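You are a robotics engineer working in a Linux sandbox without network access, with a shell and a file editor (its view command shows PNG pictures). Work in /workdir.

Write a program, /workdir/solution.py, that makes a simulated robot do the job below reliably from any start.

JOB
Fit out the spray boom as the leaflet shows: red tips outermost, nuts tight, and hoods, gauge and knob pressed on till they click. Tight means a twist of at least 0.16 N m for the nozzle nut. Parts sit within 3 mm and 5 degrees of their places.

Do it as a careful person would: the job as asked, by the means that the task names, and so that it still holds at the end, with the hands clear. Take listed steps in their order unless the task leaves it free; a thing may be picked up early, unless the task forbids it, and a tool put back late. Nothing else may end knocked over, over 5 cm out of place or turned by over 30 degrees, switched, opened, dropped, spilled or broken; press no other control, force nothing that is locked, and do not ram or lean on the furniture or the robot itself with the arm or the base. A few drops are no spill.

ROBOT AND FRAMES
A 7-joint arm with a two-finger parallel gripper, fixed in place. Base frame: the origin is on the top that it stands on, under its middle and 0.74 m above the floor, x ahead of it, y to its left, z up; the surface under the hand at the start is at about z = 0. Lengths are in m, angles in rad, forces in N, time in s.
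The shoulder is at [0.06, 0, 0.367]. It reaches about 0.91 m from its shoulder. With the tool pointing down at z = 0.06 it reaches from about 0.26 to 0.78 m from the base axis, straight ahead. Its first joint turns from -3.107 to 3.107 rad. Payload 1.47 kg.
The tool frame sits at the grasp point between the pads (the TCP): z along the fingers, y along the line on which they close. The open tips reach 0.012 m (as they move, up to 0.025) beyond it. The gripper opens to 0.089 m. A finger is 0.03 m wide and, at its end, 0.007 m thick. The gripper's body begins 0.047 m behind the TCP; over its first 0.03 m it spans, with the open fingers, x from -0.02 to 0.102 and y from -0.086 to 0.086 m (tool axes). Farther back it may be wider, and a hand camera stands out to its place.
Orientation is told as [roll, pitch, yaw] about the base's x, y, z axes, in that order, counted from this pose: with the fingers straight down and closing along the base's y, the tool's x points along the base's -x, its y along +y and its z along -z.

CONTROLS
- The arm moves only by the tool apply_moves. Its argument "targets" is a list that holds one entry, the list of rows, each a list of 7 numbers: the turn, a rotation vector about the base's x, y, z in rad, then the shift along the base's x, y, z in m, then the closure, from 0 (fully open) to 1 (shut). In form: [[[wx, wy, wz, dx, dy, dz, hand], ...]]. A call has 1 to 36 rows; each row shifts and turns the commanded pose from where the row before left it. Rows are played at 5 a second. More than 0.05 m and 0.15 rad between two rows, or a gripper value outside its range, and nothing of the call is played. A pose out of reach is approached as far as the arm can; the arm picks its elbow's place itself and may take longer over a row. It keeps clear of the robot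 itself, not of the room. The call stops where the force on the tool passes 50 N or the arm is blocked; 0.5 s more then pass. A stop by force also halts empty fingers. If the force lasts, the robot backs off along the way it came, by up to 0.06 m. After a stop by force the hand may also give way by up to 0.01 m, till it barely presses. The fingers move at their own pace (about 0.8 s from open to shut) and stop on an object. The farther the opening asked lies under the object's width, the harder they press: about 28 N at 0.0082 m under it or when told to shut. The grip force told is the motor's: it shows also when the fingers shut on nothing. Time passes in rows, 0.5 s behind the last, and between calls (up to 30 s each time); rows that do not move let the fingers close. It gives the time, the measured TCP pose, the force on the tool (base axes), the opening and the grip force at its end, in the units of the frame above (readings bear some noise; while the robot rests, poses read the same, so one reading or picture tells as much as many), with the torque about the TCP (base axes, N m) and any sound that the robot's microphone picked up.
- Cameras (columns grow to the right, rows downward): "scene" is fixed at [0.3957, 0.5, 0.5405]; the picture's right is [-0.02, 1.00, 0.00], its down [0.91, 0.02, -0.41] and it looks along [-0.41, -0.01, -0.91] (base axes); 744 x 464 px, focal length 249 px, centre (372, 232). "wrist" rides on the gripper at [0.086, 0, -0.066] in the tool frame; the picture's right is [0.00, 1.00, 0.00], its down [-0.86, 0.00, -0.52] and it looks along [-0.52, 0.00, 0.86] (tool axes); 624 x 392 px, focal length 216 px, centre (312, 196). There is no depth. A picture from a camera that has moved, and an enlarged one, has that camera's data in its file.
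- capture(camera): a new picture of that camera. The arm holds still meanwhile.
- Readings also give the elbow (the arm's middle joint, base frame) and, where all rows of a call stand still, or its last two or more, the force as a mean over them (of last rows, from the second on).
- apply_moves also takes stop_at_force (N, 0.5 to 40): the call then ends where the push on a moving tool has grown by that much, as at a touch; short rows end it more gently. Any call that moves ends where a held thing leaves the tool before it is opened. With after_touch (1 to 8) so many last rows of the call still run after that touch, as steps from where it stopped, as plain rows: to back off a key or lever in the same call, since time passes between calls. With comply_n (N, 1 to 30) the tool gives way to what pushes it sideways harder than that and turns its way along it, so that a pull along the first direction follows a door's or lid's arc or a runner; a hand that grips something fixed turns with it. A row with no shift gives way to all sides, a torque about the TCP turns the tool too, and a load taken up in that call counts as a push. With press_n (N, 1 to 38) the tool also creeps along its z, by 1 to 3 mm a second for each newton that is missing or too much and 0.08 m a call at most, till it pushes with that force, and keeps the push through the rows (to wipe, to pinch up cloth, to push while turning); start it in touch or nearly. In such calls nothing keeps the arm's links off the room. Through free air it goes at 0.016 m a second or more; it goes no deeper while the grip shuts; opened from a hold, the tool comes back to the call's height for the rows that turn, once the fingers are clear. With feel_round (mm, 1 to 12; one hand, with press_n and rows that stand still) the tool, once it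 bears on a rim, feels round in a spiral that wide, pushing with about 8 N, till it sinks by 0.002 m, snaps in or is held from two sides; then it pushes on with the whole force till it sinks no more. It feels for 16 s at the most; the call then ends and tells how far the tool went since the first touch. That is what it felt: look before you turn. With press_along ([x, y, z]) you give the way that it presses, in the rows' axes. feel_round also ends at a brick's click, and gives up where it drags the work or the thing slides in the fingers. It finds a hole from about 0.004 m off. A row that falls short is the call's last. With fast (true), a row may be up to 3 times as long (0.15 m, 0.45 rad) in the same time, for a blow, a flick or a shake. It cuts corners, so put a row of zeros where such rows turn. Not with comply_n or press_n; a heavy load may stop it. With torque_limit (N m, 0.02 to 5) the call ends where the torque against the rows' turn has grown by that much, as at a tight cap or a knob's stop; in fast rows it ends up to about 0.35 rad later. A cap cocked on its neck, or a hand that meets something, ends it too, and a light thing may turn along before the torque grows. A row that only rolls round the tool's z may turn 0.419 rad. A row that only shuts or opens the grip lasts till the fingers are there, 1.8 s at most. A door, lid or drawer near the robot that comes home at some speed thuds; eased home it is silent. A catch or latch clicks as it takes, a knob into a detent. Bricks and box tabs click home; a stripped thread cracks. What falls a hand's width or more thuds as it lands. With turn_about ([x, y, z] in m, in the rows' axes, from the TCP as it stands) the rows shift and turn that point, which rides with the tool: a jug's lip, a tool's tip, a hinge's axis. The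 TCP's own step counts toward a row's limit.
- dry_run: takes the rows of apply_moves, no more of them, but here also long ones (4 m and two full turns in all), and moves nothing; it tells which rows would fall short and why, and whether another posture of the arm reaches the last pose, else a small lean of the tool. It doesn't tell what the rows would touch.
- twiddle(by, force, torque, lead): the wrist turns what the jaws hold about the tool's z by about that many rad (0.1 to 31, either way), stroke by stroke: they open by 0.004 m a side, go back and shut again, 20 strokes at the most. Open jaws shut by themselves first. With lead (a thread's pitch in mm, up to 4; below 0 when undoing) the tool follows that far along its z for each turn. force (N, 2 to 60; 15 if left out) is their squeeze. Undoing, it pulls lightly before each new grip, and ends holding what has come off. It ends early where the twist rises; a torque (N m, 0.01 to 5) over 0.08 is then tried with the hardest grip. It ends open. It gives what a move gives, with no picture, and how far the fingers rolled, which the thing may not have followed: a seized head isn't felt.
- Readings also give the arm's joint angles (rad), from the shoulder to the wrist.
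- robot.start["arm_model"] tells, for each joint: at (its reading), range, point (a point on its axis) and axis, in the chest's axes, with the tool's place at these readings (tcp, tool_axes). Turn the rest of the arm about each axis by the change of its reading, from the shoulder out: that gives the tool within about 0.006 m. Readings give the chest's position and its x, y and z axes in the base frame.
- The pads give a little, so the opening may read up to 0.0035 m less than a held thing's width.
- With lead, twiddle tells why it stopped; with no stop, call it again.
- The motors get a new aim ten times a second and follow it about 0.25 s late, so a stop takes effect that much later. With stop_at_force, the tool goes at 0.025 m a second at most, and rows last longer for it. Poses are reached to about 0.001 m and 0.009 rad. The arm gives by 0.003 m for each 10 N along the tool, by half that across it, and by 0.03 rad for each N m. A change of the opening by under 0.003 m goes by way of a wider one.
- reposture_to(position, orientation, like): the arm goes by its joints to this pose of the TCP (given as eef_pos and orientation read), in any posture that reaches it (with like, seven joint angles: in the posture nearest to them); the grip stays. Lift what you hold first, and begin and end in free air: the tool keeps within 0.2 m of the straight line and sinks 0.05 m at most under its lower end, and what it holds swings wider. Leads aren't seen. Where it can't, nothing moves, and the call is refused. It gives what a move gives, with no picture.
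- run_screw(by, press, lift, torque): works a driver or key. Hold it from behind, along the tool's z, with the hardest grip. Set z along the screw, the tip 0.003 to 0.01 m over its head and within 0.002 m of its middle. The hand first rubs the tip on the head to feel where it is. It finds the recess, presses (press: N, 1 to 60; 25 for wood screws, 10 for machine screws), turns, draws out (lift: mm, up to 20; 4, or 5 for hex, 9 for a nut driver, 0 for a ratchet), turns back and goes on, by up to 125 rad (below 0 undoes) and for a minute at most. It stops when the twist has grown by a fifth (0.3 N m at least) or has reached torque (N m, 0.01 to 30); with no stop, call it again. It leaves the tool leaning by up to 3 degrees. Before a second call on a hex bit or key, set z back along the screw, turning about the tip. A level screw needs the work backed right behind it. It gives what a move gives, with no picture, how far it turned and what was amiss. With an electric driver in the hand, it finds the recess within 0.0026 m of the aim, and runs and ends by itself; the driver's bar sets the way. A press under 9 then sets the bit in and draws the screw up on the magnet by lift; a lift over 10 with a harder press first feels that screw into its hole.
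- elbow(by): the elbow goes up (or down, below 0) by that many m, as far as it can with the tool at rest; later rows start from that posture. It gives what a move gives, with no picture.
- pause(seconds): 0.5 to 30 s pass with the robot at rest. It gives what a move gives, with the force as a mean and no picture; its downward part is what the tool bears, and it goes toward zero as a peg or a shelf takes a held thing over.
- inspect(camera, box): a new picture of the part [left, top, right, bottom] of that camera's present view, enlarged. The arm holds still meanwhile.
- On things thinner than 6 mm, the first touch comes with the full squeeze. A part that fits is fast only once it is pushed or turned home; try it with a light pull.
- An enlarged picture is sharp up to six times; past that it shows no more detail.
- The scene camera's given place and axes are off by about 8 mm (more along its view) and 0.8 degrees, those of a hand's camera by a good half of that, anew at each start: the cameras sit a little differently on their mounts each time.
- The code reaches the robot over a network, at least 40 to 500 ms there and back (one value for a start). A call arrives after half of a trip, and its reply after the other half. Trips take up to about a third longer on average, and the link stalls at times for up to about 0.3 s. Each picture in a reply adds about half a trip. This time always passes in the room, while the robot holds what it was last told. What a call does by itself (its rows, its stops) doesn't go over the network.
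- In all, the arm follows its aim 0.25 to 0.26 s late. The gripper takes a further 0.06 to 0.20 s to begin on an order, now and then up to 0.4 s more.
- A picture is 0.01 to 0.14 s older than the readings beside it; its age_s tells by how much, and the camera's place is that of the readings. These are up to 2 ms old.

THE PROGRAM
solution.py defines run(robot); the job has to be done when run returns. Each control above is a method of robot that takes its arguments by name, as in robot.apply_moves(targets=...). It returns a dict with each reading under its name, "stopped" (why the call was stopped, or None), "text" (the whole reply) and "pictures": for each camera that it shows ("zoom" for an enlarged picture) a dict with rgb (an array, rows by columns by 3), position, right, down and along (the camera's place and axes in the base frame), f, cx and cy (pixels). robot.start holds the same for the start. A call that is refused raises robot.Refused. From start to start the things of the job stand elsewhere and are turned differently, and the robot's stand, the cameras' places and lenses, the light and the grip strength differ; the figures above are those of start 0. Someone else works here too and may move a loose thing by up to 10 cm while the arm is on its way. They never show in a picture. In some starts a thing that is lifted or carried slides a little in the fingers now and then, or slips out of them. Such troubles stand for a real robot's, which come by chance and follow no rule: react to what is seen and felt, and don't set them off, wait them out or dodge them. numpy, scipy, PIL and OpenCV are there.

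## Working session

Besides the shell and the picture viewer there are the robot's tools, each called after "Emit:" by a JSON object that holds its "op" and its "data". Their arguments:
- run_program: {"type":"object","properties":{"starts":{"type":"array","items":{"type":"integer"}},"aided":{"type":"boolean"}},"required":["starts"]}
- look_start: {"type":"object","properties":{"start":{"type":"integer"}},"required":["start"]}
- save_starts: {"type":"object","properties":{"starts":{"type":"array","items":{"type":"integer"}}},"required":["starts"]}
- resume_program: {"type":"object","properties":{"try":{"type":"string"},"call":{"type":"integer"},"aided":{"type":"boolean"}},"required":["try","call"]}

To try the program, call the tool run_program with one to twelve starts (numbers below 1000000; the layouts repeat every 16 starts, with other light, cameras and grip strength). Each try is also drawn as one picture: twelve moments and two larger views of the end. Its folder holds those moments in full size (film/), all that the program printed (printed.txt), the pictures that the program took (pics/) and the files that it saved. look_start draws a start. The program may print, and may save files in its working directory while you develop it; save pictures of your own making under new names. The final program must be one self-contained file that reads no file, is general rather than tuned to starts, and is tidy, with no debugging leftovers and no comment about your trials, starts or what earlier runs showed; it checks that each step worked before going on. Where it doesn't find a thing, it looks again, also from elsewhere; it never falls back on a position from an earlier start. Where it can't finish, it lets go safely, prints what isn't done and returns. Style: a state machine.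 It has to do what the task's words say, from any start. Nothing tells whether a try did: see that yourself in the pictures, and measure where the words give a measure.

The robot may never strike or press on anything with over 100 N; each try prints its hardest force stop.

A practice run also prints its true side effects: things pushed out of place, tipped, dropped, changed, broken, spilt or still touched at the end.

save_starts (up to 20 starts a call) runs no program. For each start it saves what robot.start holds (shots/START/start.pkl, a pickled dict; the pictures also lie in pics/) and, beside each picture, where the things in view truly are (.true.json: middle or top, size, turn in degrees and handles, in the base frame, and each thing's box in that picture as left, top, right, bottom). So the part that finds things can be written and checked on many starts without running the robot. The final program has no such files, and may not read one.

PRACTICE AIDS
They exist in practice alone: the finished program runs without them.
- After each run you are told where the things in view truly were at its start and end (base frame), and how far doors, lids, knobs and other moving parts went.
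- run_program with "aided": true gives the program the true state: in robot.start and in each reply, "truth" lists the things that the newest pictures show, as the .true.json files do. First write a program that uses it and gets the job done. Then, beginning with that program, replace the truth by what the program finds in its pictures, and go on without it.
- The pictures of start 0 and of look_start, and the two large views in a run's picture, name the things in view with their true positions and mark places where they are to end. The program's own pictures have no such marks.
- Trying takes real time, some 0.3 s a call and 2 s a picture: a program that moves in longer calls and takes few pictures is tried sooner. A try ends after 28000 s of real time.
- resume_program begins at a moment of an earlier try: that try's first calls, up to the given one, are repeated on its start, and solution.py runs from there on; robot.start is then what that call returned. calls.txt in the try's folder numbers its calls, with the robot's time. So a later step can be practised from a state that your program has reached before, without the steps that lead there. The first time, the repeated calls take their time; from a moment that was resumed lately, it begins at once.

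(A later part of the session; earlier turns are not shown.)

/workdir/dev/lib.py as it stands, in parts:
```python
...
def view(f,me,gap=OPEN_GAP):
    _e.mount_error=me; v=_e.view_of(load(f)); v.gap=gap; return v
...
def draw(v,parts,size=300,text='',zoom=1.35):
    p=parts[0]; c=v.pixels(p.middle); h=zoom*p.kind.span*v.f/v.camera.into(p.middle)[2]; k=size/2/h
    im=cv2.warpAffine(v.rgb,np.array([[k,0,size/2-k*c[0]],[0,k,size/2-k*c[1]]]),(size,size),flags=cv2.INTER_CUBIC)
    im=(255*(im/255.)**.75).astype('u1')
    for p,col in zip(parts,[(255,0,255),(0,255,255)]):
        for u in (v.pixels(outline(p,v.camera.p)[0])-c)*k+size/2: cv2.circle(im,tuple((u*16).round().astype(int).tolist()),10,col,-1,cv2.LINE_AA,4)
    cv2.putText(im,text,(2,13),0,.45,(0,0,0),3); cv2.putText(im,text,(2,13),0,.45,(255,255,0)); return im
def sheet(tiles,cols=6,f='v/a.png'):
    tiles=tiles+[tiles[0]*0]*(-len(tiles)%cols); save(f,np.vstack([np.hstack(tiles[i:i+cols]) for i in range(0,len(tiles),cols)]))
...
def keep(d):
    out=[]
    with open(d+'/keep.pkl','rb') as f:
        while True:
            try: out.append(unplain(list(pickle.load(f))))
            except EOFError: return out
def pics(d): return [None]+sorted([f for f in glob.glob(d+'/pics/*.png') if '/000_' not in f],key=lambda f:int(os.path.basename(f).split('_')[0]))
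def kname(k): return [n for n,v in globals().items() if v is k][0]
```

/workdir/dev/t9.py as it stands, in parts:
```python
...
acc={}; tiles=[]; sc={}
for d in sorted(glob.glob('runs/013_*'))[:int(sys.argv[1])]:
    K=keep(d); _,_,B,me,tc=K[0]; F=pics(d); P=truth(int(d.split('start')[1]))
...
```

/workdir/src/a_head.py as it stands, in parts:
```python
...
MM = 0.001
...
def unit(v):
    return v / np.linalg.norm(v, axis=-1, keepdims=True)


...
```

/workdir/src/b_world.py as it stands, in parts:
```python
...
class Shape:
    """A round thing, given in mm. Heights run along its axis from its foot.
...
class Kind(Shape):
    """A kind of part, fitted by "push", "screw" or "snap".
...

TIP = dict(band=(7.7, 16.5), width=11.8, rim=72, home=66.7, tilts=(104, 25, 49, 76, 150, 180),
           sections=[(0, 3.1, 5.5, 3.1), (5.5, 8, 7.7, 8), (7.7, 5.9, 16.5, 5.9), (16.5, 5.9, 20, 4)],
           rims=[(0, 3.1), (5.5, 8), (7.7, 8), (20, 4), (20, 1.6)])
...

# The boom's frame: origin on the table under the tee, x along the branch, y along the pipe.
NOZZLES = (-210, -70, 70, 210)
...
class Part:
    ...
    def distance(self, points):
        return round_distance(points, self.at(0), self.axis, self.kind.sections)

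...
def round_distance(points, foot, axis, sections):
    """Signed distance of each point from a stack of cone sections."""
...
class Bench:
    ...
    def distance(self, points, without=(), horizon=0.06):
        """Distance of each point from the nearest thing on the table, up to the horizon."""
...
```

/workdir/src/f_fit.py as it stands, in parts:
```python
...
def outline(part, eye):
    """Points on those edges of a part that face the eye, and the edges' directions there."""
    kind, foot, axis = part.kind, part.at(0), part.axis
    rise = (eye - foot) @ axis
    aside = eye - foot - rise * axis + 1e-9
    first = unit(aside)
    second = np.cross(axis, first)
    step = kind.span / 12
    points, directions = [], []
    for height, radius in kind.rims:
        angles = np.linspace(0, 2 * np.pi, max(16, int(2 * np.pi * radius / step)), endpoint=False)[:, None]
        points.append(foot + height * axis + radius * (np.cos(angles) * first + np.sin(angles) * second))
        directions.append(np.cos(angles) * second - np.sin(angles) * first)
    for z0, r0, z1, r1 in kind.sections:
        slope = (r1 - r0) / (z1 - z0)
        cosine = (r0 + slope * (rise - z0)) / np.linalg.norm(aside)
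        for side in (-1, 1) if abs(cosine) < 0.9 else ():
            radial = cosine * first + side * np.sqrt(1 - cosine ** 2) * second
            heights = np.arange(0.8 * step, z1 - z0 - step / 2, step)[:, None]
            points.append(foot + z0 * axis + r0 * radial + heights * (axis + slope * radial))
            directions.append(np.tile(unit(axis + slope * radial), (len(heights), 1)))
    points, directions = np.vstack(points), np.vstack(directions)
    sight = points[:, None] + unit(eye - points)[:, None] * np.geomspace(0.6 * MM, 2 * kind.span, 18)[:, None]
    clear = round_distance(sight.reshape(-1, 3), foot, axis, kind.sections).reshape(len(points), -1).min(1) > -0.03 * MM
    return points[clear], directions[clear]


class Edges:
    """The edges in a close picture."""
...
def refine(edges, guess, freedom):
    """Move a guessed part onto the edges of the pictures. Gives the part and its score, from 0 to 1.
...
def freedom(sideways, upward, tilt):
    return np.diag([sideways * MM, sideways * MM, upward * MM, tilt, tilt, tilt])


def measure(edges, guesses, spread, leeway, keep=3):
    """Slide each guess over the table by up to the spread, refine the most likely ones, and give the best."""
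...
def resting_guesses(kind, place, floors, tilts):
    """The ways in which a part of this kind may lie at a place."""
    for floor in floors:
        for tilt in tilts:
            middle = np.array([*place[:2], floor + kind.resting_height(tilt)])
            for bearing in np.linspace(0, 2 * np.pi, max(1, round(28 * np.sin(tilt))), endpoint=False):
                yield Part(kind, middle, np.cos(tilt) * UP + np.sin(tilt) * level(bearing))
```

View /workdir/v/a.png

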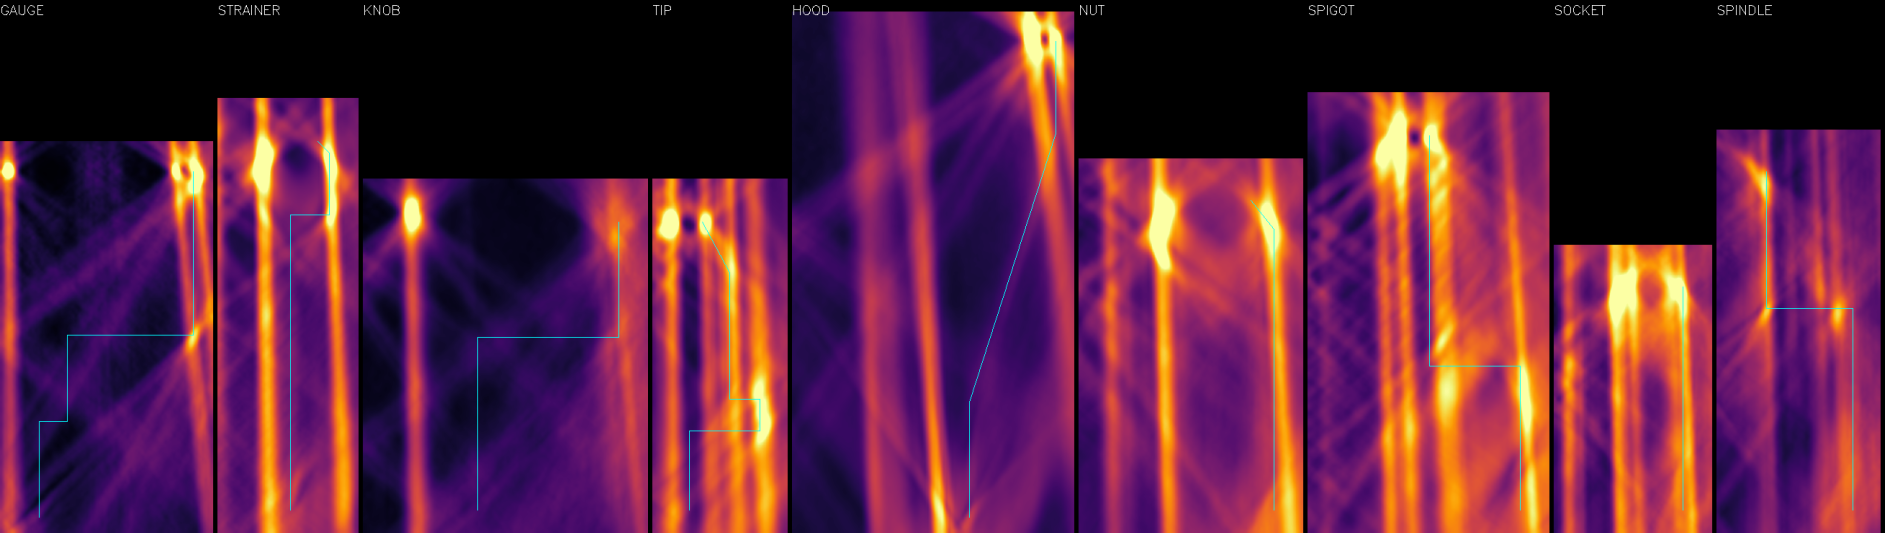

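```bash
cd /workdir && python - <<'EOF'
s=open('src/b_world.py').read()
a=s.index('TIP = dict'); b=s.index("# The boom's frame")
s=s[:a]+'''TIP = dict(band=(7.7, 16.8), width=12, rim=72, home=66.7, tilts=(104, 25, 49, 76, 150, 180),
           sections=[(0, 3.1, 5.5, 3.1), (5.5, 8.15, 7.7, 8.15), (7.7, 6, 16.8, 6), (16.8, 6, 20, 4.15)],
           rims=[(0, 3.1), (5.5, 8.15), (7.7, 8.15), (20, 4.15), (20, 1.8)])
RED_TIP = Kind("red tip", "red", 2, "push", **TIP)
BLUE_TIP = Kind("blue tip", "blue", 2, "push", **TIP)
STRAINER = Kind("strainer", "white", 4, "push", band=(20.2, 25), width=16.6, rim=67, home=47,
                tilts=(82, 20, 40, 60, 110, 180),
                sections=[(0, 5.6, 20.5, 5.6), (20.5, 8.4, 24.3, 8.35), (24.3, 8.35, 25, 7.5)],
                rims=[(0, 5.6), (20.5, 8.4), (24.3, 8.35), (24.2, 3.7)])
NUT = Kind("nut", "yellow", 4, "screw", band=(3, 19), width=28, rim=67, home=57.5,
           tilts=(90, 28, 60, 120, 152, 180), roughness=0.45,
           sections=[(0, 14.2, 20.2, 13.8), (20.2, 13.8, 21, 12.8)],
           rims=[(0, 10.4), (0, 14.2), (20.2, 13.8), (20.3, 6.25)])
HOOD = Kind("hood", "green", 4, "snap", band=(40, 49.7), width=56, rim=51, home=43,
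            tilts=(77, 18, 40, 60, 100, 165, 180), roughness=0.45,
            sections=[(0, 18.8, 12, 19), (12, 19, 40, 27.9), (40, 27.9, 49.7, 27.9)],
            rims=[(0, 15.8), (0, 18.8), (49.7, 27.9), (49.7, 25.6)])
GAUGE = Kind("gauge", "white", 1, "snap", band=(20, 35), width=41.6, rim=56.5, home=46,
             tilts=(90, 25, 50, 70, 115, 160, 180), roughness=0.45,
             sections=[(0, 4.6, 10, 4.6), (10, 7.5, 18.9, 7.5), (18.9, 20.6, 36, 21)],
             rims=[(0, 4.6), (18.9, 20.6), (35.7, 21), (36.1, 18.7), (36.1, 1.3)])
KNOB = Kind("knob", "red", 1, "snap", band=(12, 20), width=36.5, rim=64.5, home=55,
            tilts=(52, 25, 90, 155, 180), roughness=0.7,
            sections=[(0, 8.5, 12, 8.5), (12, 18.2, 20, 18.2)],
            rims=[(0, 4.6), (0, 8.5), (12, 18.2), (20, 18.2), (20.6, 3.9)])
KINDS = (STRAINER, RED_TIP, BLUE_TIP, NUT, HOOD, GAUGE, KNOB)

# The posts that take the parts; their feet are at the same height.
POST_FOOT = 0.041
SPIGOT = Shape([(0, 15.55, 10, 15.55), (10, 9.9, 24, 9.9), (24, 9.9, 26, 9)], [(26, 9), (26, 6.8), (8, 15.6)])
SOCKET = Shape([(0, 9.4, 15.4, 9.4)], [(15.2, 9.4), (14.9, 4.9)])
SPINDLE = Shape([(0, 9, 13.7, 9), (13.7, 4, 23, 3.8)], [(22.5, 3.85), (13.7, 4), (13.7, 9)])

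'''+s[b:]
open('src/b_world.py','w').write(s)
s=open('src/f_fit.py').read()
s=s.replace('''    sight = points[:, None] + unit(eye - points)[:, None] * np.geomspace(0.6 * MM, 2 * kind.span, 18)[:, None]
    clear = round_distance(sight.reshape(-1, 3), foot, axis, kind.sections).reshape(len(points), -1).min(1) > -0.03 * MM
''','''    surface = points - np.minimum(part.distance(points), 0)[:, None] * axis
    sight = surface[:, None] + unit(eye - points)[:, None] * np.geomspace(0.6 * MM, 2 * kind.span, 18)[:, None]
    clear = part.distance(sight.reshape(-1, 3)).reshape(len(points), -1).min(1) > -0.03 * MM
''').replace("max(16, int(2 * np.pi * radius / step))","max(24, int(2 * np.pi * radius / step))")
open('src/f_fit.py','w').write(s)
EOF
cat > dev/t10.py <<'EOF'
from lib import *
tiles=[]; sc={}
for d in sorted(glob.glob('runs/013_*')):
    K=keep(d); _,_,B,me,tc=K[0]; F=pics(d)
    for (_,_,p,es),bp in zip(K[1:],B.parts):
        E=[Edges(view(F[e['call']],me),B,[bp]) for e in es]; k=p.kind; n=kname(k).replace('RED_','').replace('BLUE_','')
        if p.seat:
            q,s=measure(E[:2],[p],.003,freedom(3,.01,1e-4)); q2,s2=q,0
        else:
            q,s=measure(E[:2],resting_guesses(k,p.middle,[0],[0]),.014,freedom(3,.01,1e-4))
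            q2,s2=measure(E[:2],resting_guesses(k,p.middle,[0],k.tilts[[0,2,3,4,5]]),.012,freedom(3,.3,.02),4)
        q3,s3=refine(E[:2],q,freedom(3,3,.2))
        q4,s4=refine(E[2:],q,freedom(3,.01,1e-4))
        sc.setdefault(n,[]).append([s,s-s2,s3-s,np.degrees(q3.tilt),(q3.middle[2]-q.middle[2])*1e3,s4,np.linalg.norm(q4.middle-q.middle)*1e3,np.linalg.norm(p.middle-q.middle)*1e3])
        if s-s2<.1 or s<.55 and not p.seat or q3.tilt>.08:
            q5,s5=measure(E[:2],resting_guesses(k,p.middle,[0,.006],[0,*k.tilts]),.012,freedom(3,2,.15),6)
            print(d[5:],n,round(s,2),round(s2,2),round(s5,2),round(np.degrees(q5.tilt)),q5.middle)
            tiles+=[draw(e.view,[q5],208,f'{d[-2:]} {s:.2f} {s5:.2f}') for e in E]
print('score, margin, gain free, tilt free, dz, s3rd, d3rd, dcoarse')
for n,v in sc.items(): print(n,*[np.percentile(c,[5,50,95]).round(2) for c in np.array(v).T])
sheet(tiles[:36],9)
EOF
time python dev/t10.py
```

```text
Traceback (most recent call last):
  File "/workdir/dev/t10.py", line 11, in <module>
    q2,s2=measure(E[:2],resting_guesses(k,p.middle,[0],k.tilts[[0,2,3,4,5]]),.012,freedom(3,.3,.02),4)
                                                       ~~~~~~~^^^^^^^^^^^^^
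IndexError: index 5 is out of bounds for axis 0 with size 5

real	0m3.112s
user	0m3.195s
sys	0m0.136s
```

View /workdir/v/a.png

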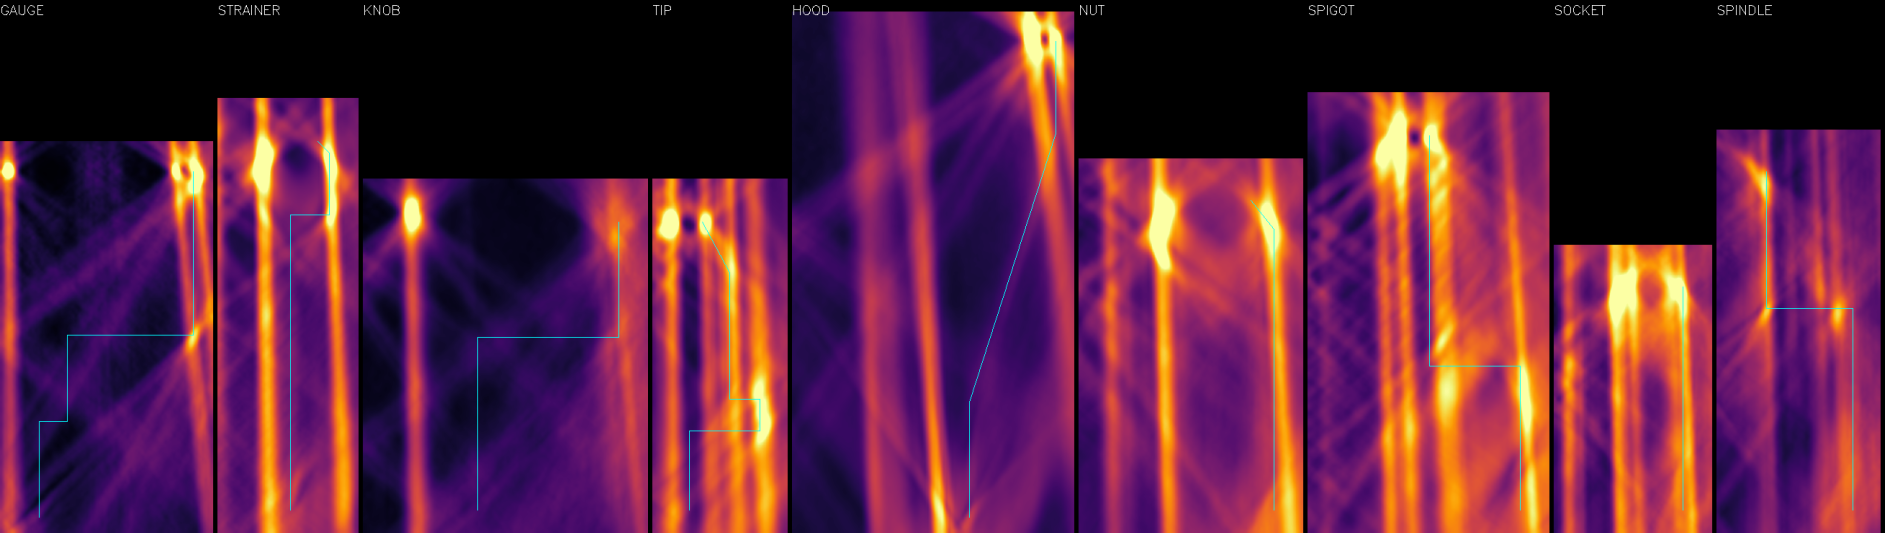

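```bash
cd /workdir && sed -i 's/k.tilts\[\[0,2,3,4,5\]\]/np.delete(k.tilts,1)/' dev/t10.py && time python dev/t10.py
```

```text
013_start36 STRAINER 0.5 0.47 0.78 22 [ 0.3851 -0.1618  0.0185]
013_start36 TIP 0.37 0.61 0.65 104 [ 0.2744 -0.119   0.0072]
013_start37 TIP 0.36 0.59 0.65 103 [ 0.3357 -0.0232  0.0071]
013_start43 TIP 0.37 0.62 0.65 104 [0.2737 0.2391 0.0067]
score, margin, gain free, tilt free, dz, s3rd, d3rd, dcoarse
GAUGE [0.85 0.87 0.89] [0.42 0.46 0.49] [0.02 0.03 0.05] [0.48 0.77 1.04] [-0.68 -0.46  0.34] [0.81 0.83 0.85] [0.12 0.45 0.79] [0.46 1.28 2.05]
STRAINER [0.68 0.78 0.81] [0.2  0.28 0.33] [0.01 0.03 0.09] [0.65 1.13 2.07] [-0.59 -0.19  0.37] [0.66 0.7  0.77] [0.18 0.39 0.69] [0.38 0.84 2.23]
KNOB [0.71 0.73 0.75] [0.2  0.24 0.27] [-0.    0.01  0.04] [0.69 2.99 3.45] [-0.92 -0.36  0.43] [0.6  0.69 0.74] [0.3  0.58 1.05] [0.65 2.66 4.26]
TIP [0.37 0.8  0.84] [-0.23  0.29  0.37] [0.02 0.05 0.11] [0.57 1.11 2.03] [-0.83 -0.44  0.25] [0.26 0.76 0.81] [0.27 0.4  0.93] [0.6  1.42 2.6 ]
HOOD [0.82 0.89 0.91] [0.44 0.52 0.57] [0.   0.01 0.05] [0.14 0.26 0.44] [-0.46 -0.07  0.29] [0.81 0.88 0.91] [0.07 0.29 0.66] [ 2.44  7.74 13.23]
NUT [0.8  0.87 0.89] [0.24 0.28 0.33] [0.   0.03 0.06] [0.59 2.3  3.86] [-1.03 -0.46  0.47] [0.77 0.8  0.85] [0.08 0.37 0.74] [0.36 0.9  2.  ]
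SPIGOT [0.72 0.79 0.85] [0.72 0.79 0.85] [-0.01  0.02  0.1 ] [0.2 0.7 1.4] [-0.87 -0.25  0.2 ] [0.65 0.73 0.76] [0.22 0.5  0.83] [0.07 0.16 0.27]
SOCKET [0.72 0.8  0.82] [0.72 0.8  0.82] [0.   0.02 0.02] [0.92 1.34 1.87] [-0.41 -0.11  0.15] [0.63 0.7  0.77] [0.13 0.29 0.64] [0.05 0.19 0.35]
SPINDLE [0.58 0.62 0.64] [0.58 0.62 0.64] [-0.    0.01  0.04] [0.84 1.79 2.62] [-0.62 -0.4   0.04] [0.47 0.5  0.56] [0.14 0.39 0.55] [0.04 0.15 0.24]
real	2m16.198s
user	2m18.910s
sys	0m2.406s
```

```bash
cd /workdir; ls; ls src dev; wc -l src/*
```

```text
__pycache__
dev
pics
runs
shots
solution.py
src
start0
v
dev:
base.py
cal0.npy
cal1.py
cal2.py
dbg.py
e1.py
e2.py
e3.py
e4.py
e5.py
e6.py
e7.py
e8.py
kin.py
lay.py
lay2.py
lib.py
m1.py
m2.py
m3.py
mk.sh
mont.py
pio.py
t1.py
t10.py
t2.py
t3.py
t4.py
t5.py
t6.py
t7.py
t8.py
t9.py

src:
a_head.py
b_world.py
c_arm.py
d_eye.py
e_find.py
f_fit.py
g_move.py
h_scout.py
  105 src/a_head.py
  223 src/b_world.py
  189 src/c_arm.py
  161 src/d_eye.py
  100 src/e_find.py
  113 src/f_fit.py
   93 src/g_move.py
   95 src/h_scout.py
 1079 total
```

```bash
cd /workdir; cat src/a_head.py src/b_world.py
```

```text
"""Fit out the spray boom: strainers, tips, nuts, hoods, gauge and knob, in the leaflet's order.

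The hand camera is calibrated on the holes of the parts rack, the bench is surveyed, and each part
then runs through a state machine: choose, examine, pick, carry, fit, check.
"""
from dataclasses import dataclass, field
from itertools import islice, product

import cv2
import numpy as np
from scipy.optimize import least_squares
from scipy.spatial.transform import Rotation as Rot

MM = 0.001
UP = np.array([0.0, 0.0, 1.0])
TOOL_DOWN = np.diag([-1.0, 1.0, -1.0])


# ---------------------------------------------------------------- geometry

def unit(v):
    return v / np.linalg.norm(v, axis=-1, keepdims=True)


def wrap(angle):
    return (angle + np.pi) % (2 * np.pi) - np.pi


def level(bearing):
    return np.array([np.cos(bearing), np.sin(bearing), 0.0])


def turn(axis, angle):
    return Rot.from_rotvec(np.asarray(axis, float) * angle).as_matrix()


def angle_between(a, b):
    return np.arccos(np.clip(a @ b, -1, 1))


def across(axis):
    """Two unit vectors square to the axis and to each other; the first is level."""
    first = np.cross(UP, axis)
    first = unit(first) if np.linalg.norm(first) > 1e-6 else np.array([1.0, 0.0, 0.0])
    return first, np.cross(axis, first)


def tool_axes(orientation):
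    return Rot.from_euler("xyz", orientation).as_matrix() @ TOOL_DOWN


@dataclass
class Pose:
    """A frame: its origin and its axes as columns."""
    p: np.ndarray
    R: np.ndarray

    @staticmethod
    def on_table(x, y, yaw):
        return Pose(np.array([x, y, 0.0]), turn(UP, yaw))

    @property
    def yaw(self):
        return np.arctan2(self.R[1, 0], self.R[0, 0])

    def out(self, points):
        return np.asarray(points) @ self.R.T + self.p

    def into(self, points):
        return (np.asarray(points) - self.p) @ self.R

    def shifted(self, by):
        return Pose(self.p + by, self.R)


def boxes(*rows):
    """Boxes from rows of x0, x1, y0, y1, z0, z1 in mm, as an array [box, low or high, axis]."""
    return np.sort(np.array(rows, float).reshape(-1, 3, 2), axis=2).transpose(0, 2, 1) * MM


def box_corners(box):
    return np.array([[x, y, z] for x in box[:, 0] for y in box[:, 1] for z in box[:, 2]])


def box_distance(points, solid):
    """Signed distance of each point from the nearest of the boxes."""
    gap = np.maximum(solid[:, 0] - points[:, None], points[:, None] - solid[:, 1])
    return (np.linalg.norm(np.maximum(gap, 0), axis=2) + np.minimum(gap.max(2), 0)).min(1)


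def boxes_hide(eye, points, solid, margin):
    """For each point, whether its line to the eye passes through one of the boxes."""
    slowness = 1 / (points - eye + 1e-12)
    hidden = np.zeros(len(points), bool)
    for low, high in solid:
        first, second = (low - margin - eye) * slowness, (high + margin - eye) * slowness
        hidden |= np.minimum(first, second).max(1).clip(min=0) < np.maximum(first, second).min(1).clip(max=1)
    return hidden


def box_skin(box, pitch):
    """Points on the faces of a box."""
    ticks = [np.linspace(a, b, int(np.ceil((b - a) / pitch)) + 1) for a, b in box.T]
    grid = np.stack(np.meshgrid(*ticks), -1).reshape(-1, 3)
    return grid[(np.isclose(grid, box[0]) | np.isclose(grid, box[1])).any(1)]


# ---------------------------------------------------------------- the things of the job

class Shape:
    """A round thing, given in mm. Heights run along its axis from its foot.

    sections: cone sections, each as foot height, foot radius, top height, top radius
    rims: circles that show as edges, each as height, radius
    roughness: how far its true edges may lie from these
    """

    def __init__(self, sections, rims, roughness=0.3):
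        self.sections, self.rims, self.roughness = np.array(sections) * MM, np.array(rims) * MM, roughness * MM
        self.rings = self.sections.reshape(-1, 2)
        self.height, self.radius = self.rings.max(0)
        self.span = np.hypot(self.height / 2, self.radius)

    def resting_height(self, tilt):
        """Height of its middle over a flat surface that it touches."""
        along, radius = self.rings.T
        return np.max(radius * abs(np.sin(tilt)) - (along - self.height / 2) * np.cos(tilt))


class Kind(Shape):
    """A kind of part, fitted by "push", "screw" or "snap".

    band, width: the heights between which it is gripped, and its diameter there
    rim, home: its foot's height over the table when it catches on its seat's rim, and when it is fitted
    tilts: the tilts in degrees at which it may be found besides upright; the first is lying on its side
    """

    def __init__(self, name, colour, count, fitting, band, width, rim, home, tilts, **shape):
        super().__init__(**shape)
        self.name, self.colour, self.count, self.fitting, self.tilts = name, colour, count, fitting, np.radians(tilts)
        self.band, self.width, self.rim, self.home = np.array(band) * MM, width * MM, rim * MM, home * MM


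TIP = dict(band=(7.7, 16.8), width=12, rim=72, home=66.7, tilts=(104, 25, 49, 76, 150, 180),
           sections=[(0, 3.1, 5.5, 3.1), (5.5, 8.15, 7.7, 8.15), (7.7, 6, 16.8, 6), (16.8, 6, 20, 4.15)],
           rims=[(0, 3.1), (5.5, 8.15), (7.7, 8.15), (20, 4.15), (20, 1.8)])
RED_TIP = Kind("red tip", "red", 2, "push", **TIP)
BLUE_TIP = Kind("blue tip", "blue", 2, "push", **TIP)
STRAINER = Kind("strainer", "white", 4, "push", band=(20.2, 25), width=16.6, rim=67, home=47,
                tilts=(82, 20, 40, 60, 110, 180),
                sections=[(0, 5.6, 20.5, 5.6), (20.5, 8.4, 24.3, 8.35), (24.3, 8.35, 25, 7.5)],
                rims=[(0, 5.6), (20.5, 8.4), (24.3, 8.35), (24.2, 3.7)])
NUT = Kind("nut", "yellow", 4, "screw", band=(3, 19), width=28, rim=67, home=57.5,
           tilts=(90, 28, 60, 120, 152, 180), roughness=0.45,
           sections=[(0, 14.2, 20.2, 13.8), (20.2, 13.8, 21, 12.8)],
           rims=[(0, 10.4), (0, 14.2), (20.2, 13.8), (20.3, 6.25)])
HOOD = Kind("hood", "green", 4, "snap", band=(40, 49.7), width=56, rim=51, home=43,
            tilts=(77, 18, 40, 60, 100, 165, 180), roughness=0.45,
            sections=[(0, 18.8, 12, 19), (12, 19, 40, 27.9), (40, 27.9, 49.7, 27.9)],
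            rims=[(0, 15.8), (0, 18.8), (49.7, 27.9), (49.7, 25.6)])
GAUGE = Kind("gauge", "white", 1, "snap", band=(20, 35), width=41.6, rim=56.5, home=46,
             tilts=(90, 25, 50, 70, 115, 160, 180), roughness=0.45,
             sections=[(0, 4.6, 10, 4.6), (10, 7.5, 18.9, 7.5), (18.9, 20.6, 36, 21)],
             rims=[(0, 4.6), (18.9, 20.6), (35.7, 21), (36.1, 18.7), (36.1, 1.3)])
KNOB = Kind("knob", "red", 1, "snap", band=(12, 20), width=36.5, rim=64.5, home=55,
            tilts=(52, 25, 90, 155, 180), roughness=0.7,
            sections=[(0, 8.5, 12, 8.5), (12, 18.2, 20, 18.2)],
            rims=[(0, 4.6), (0, 8.5), (12, 18.2), (20, 18.2), (20.6, 3.9)])
KINDS = (STRAINER, RED_TIP, BLUE_TIP, NUT, HOOD, GAUGE, KNOB)

# The posts that take the parts; their feet are at the same height.
POST_FOOT = 0.041
SPIGOT = Shape([(0, 15.55, 10, 15.55), (10, 9.9, 24, 9.9), (24, 9.9, 26, 9)], [(26, 9), (26, 6.8), (8, 15.6)])
SOCKET = Shape([(0, 9.4, 15.4, 9.4)], [(15.2, 9.4), (14.9, 4.9)])
SPINDLE = Shape([(0, 9, 13.7, 9), (13.7, 4, 23, 3.8)], [(22.5, 3.85), (13.7, 4), (13.7, 9)])

# The boom's frame: origin on the table under the tee, x along the branch, y along the pipe.
NOZZLES = (-210, -70, 70, 210)
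SEATS = {**{f"nozzle {n + 1}": (SPIGOT, 0, y) for n, y in enumerate(NOZZLES)},
         "tee": (SOCKET, 0, 0), "tap": (SPINDLE, 80, 0)}
RACK_HOLES = np.array([[-115, 52 * n, 12.7] for n in range(-4, 5)]) * MM
RACK_BORES = np.array([7.8] * 4 + [10.3] + [12.3] * 4) * MM
PLANKS = boxes((-133, -97, -235, 235, 0, 12), (-36, 36, -260, 260, 0, 12), (36, 160, -30, 30, 0, 12),
               *[(36, 80, 225 * s, 260 * s, 0, 12) for s in (-1, 1)])
STOPS = boxes((-31, -17, -14, 14, 12, 30), (145, 160, -20, 20, 12, 34),
              *[(-28, 70, 240 * s, 255 * s, 12, 45) for s in (-1, 1)],
              *[(17 * r, 31 * r, 192 * s, 228 * s, 12, 30) for r in (-1, 1) for s in (-1, 1)])
PIPE = boxes((-10, 10, -240, 240, 12, 37), *[(-18, 18, y - 18, y + 18, 12, 41) for y in NOZZLES])
BRASS = boxes((-15, 15, -15, 15, 12, 44), (15, 145, -8, 8, 12, 36), (62, 98, -14, 14, 12, 42))
WOOD, METAL = np.concatenate([PLANKS, STOPS]), np.concatenate([PIPE, BRASS])
TABLE = boxes((-435, 440, -690, 690, -100, 100))
BACK_WALL = boxes((450, 600, -900, 900, 0, 1200))
LEAFLET_ZONE = boxes((160, 400, -400, 400, 0, 140), (230, 400, -400, 400, 0, 270))

# The leaflet's frame: origin at the middle of its lower edge, x backward, y along that edge.
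LEAFLET_LEAN = np.radians(25)
LEAFLET_SHEET = boxes((0, 8, -212, 212, 0, 292))
LEAFLET_PROP = boxes((0, 190, -212, 212, 0, 8), (90, 190, -170, 170, 0, 190))

# The robot's own stand, in the base frame: plate, pedestal, mast and the arm's foot.
STAND = boxes((-147, 135, -128, 235, 66, 100), (-110, 110, -110, 110, 0, 70),
              (-145, -70, 130, 205, 100, 1200), (-5, 125, -65, 65, 100, 115), (8, 112, -52, 52, 100, 300))


@dataclass(eq=False)
class Part:
    kind: Shape
    middle: np.ndarray
    axis: np.ndarray = field(default_factory=UP.copy)
    seat: str = None        # where it has been fitted
    measured: bool = False  # whether its pose comes from close pictures
    failures: int = 0

    def become(self, other, measured=True):
        self.kind, self.middle, self.axis, self.measured = other.kind, other.middle, other.axis, measured

    def out_of(self, frame):
        return Part(self.kind, frame.out(self.middle), frame.R @ self.axis)

    def within(self, frame):
        return Part(self.kind, frame.into(self.middle), self.axis @ frame.R)

    @property
    def tilt(self):
        return angle_between(self.axis, UP)

    def at(self, height):
        return self.middle + (height - self.kind.height / 2) * self.axis

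    def distance(self, points):
        return round_distance(points, self.at(0), self.axis, self.kind.sections)

    def skin(self):
        return ring_points(self.at(0), self.axis, self.kind.rings).reshape(-1, 3)


def ring_points(foot, axis, rings, count=16):
    """Points on circles round an axis, as [circle, point, xyz]."""
    angles = np.linspace(0, 2 * np.pi, count, endpoint=False)[:, None]
    first, second = across(axis)
    circle = np.cos(angles) * first + np.sin(angles) * second
    return foot + rings[:, :1, None] * axis + rings[:, 1:, None] * circle


def round_distance(points, foot, axis, sections):
    """Signed distance of each point from a stack of cone sections."""
    height = ((points - foot) @ axis)[:, None]
    out = np.linalg.norm(points - foot - height * axis, axis=1, keepdims=True)
    z0, r0, z1, r1 = sections.T
    radial = out - (r0 + (r1 - r0) * np.clip((height - z0) / (z1 - z0), 0, 1))
    axial = np.maximum(z0 - height, height - z1)
    return (np.hypot(np.maximum(radial, 0), np.maximum(axial, 0)) + np.minimum(np.maximum(radial, axial), 0)).min(1)


class Bench:
    """What is known to stand on the table."""

    def __init__(self):
        self.boom = None
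        self.leaflet = None
        self.parts = []

    def place_boom(self, frame):
        self.boom = frame
        self.parts = self.loose() + [Part(post, frame.out([x * MM, y * MM, POST_FOOT + post.height / 2]), seat=name)
                                     for name, (post, x, y) in SEATS.items()]

    def stack(self, seat):
        """A seat's post and the parts on it, in the order of their fitting."""
        return [p for p in self.parts if p.seat == seat]

    def seat(self, name, height=0.0):
        return np.array([*self.stack(name)[0].middle[:2], height])

    def shift_seat(self, name, by):
        for part in self.stack(name):
            part.middle = part.middle + by * [1, 1, 0]

    def loose(self, kind=None):
        return [p for p in self.parts if p.seat is None and kind in (None, p.kind)]

    def sheet(self):
        return Pose(self.leaflet.p, self.leaflet.R @ turn([0, 1, 0], LEAFLET_LEAN))

    def blocks(self, wood=True):
        """The angular things, as pairs of a frame and boxes in it."""
        blocks = [(Pose(np.zeros(3), np.eye(3)), STAND)]
        if self.boom:
            blocks.append((self.boom, np.concatenate([METAL, BACK_WALL] + [WOOD] * wood)))
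            blocks += ([(self.sheet(), LEAFLET_SHEET), (self.leaflet, LEAFLET_PROP)] if self.leaflet
                       else [(self.boom, LEAFLET_ZONE)])
        return blocks

    def distance(self, points, without=(), horizon=0.06):
        """Distance of each point from the nearest thing on the table, up to the horizon."""
        nearest = np.full(len(points), horizon)
        for frame, solid in self.blocks():
            inside = frame.into(points)
            near = solid[((solid[:, 0] < inside.max(0) + horizon) & (solid[:, 1] > inside.min(0) - horizon)).all(1)]
            if len(near):
                nearest = np.minimum(nearest, box_distance(inside, near))
        low, high = points.min(0), points.max(0)
        for part in self.parts:
            if part not in without and np.maximum(low - part.middle, part.middle - high).max() < horizon + part.kind.span:
                nearest = np.minimum(nearest, part.distance(points))
        return nearest

    def hides(self, eye, points, without=(), margin=0.0, wood=True):
        """For each point, whether something stands between it and the eye."""
        hidden = np.zeros(len(points), bool)
        for frame, solid in self.blocks(wood):
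            hidden |= boxes_hide(frame.into(eye), frame.into(points), solid, margin)
        rays, lengths = unit(points - eye), np.linalg.norm(points - eye, axis=1)
        for part in self.parts:
            abreast = rays @ (part.middle - eye)
            near = ~hidden & (np.sum((part.middle - eye) ** 2) - abreast ** 2 < (part.kind.span + margin) ** 2)
            if near.any() and part not in without:
                reach = np.minimum(abreast[near] + np.linspace(-1, 1, 13)[:, None] * part.kind.span, lengths[near])
                sight = eye + rays[near] * reach[..., None]
                hidden[near] = part.distance(sight.reshape(-1, 3)).reshape(reach.shape).min(0) < margin
        return hidden

    def on_table(self, points):
        return box_distance(self.boom.into(points), TABLE) < 0

    def floor(self, point):
        """Height of the surface that a loose thing at this place stands on."""
        return 0.012 if box_distance(self.boom.into([[point[0], point[1], 0.006]]), PLANKS)[0] < 0 else 0.0
```

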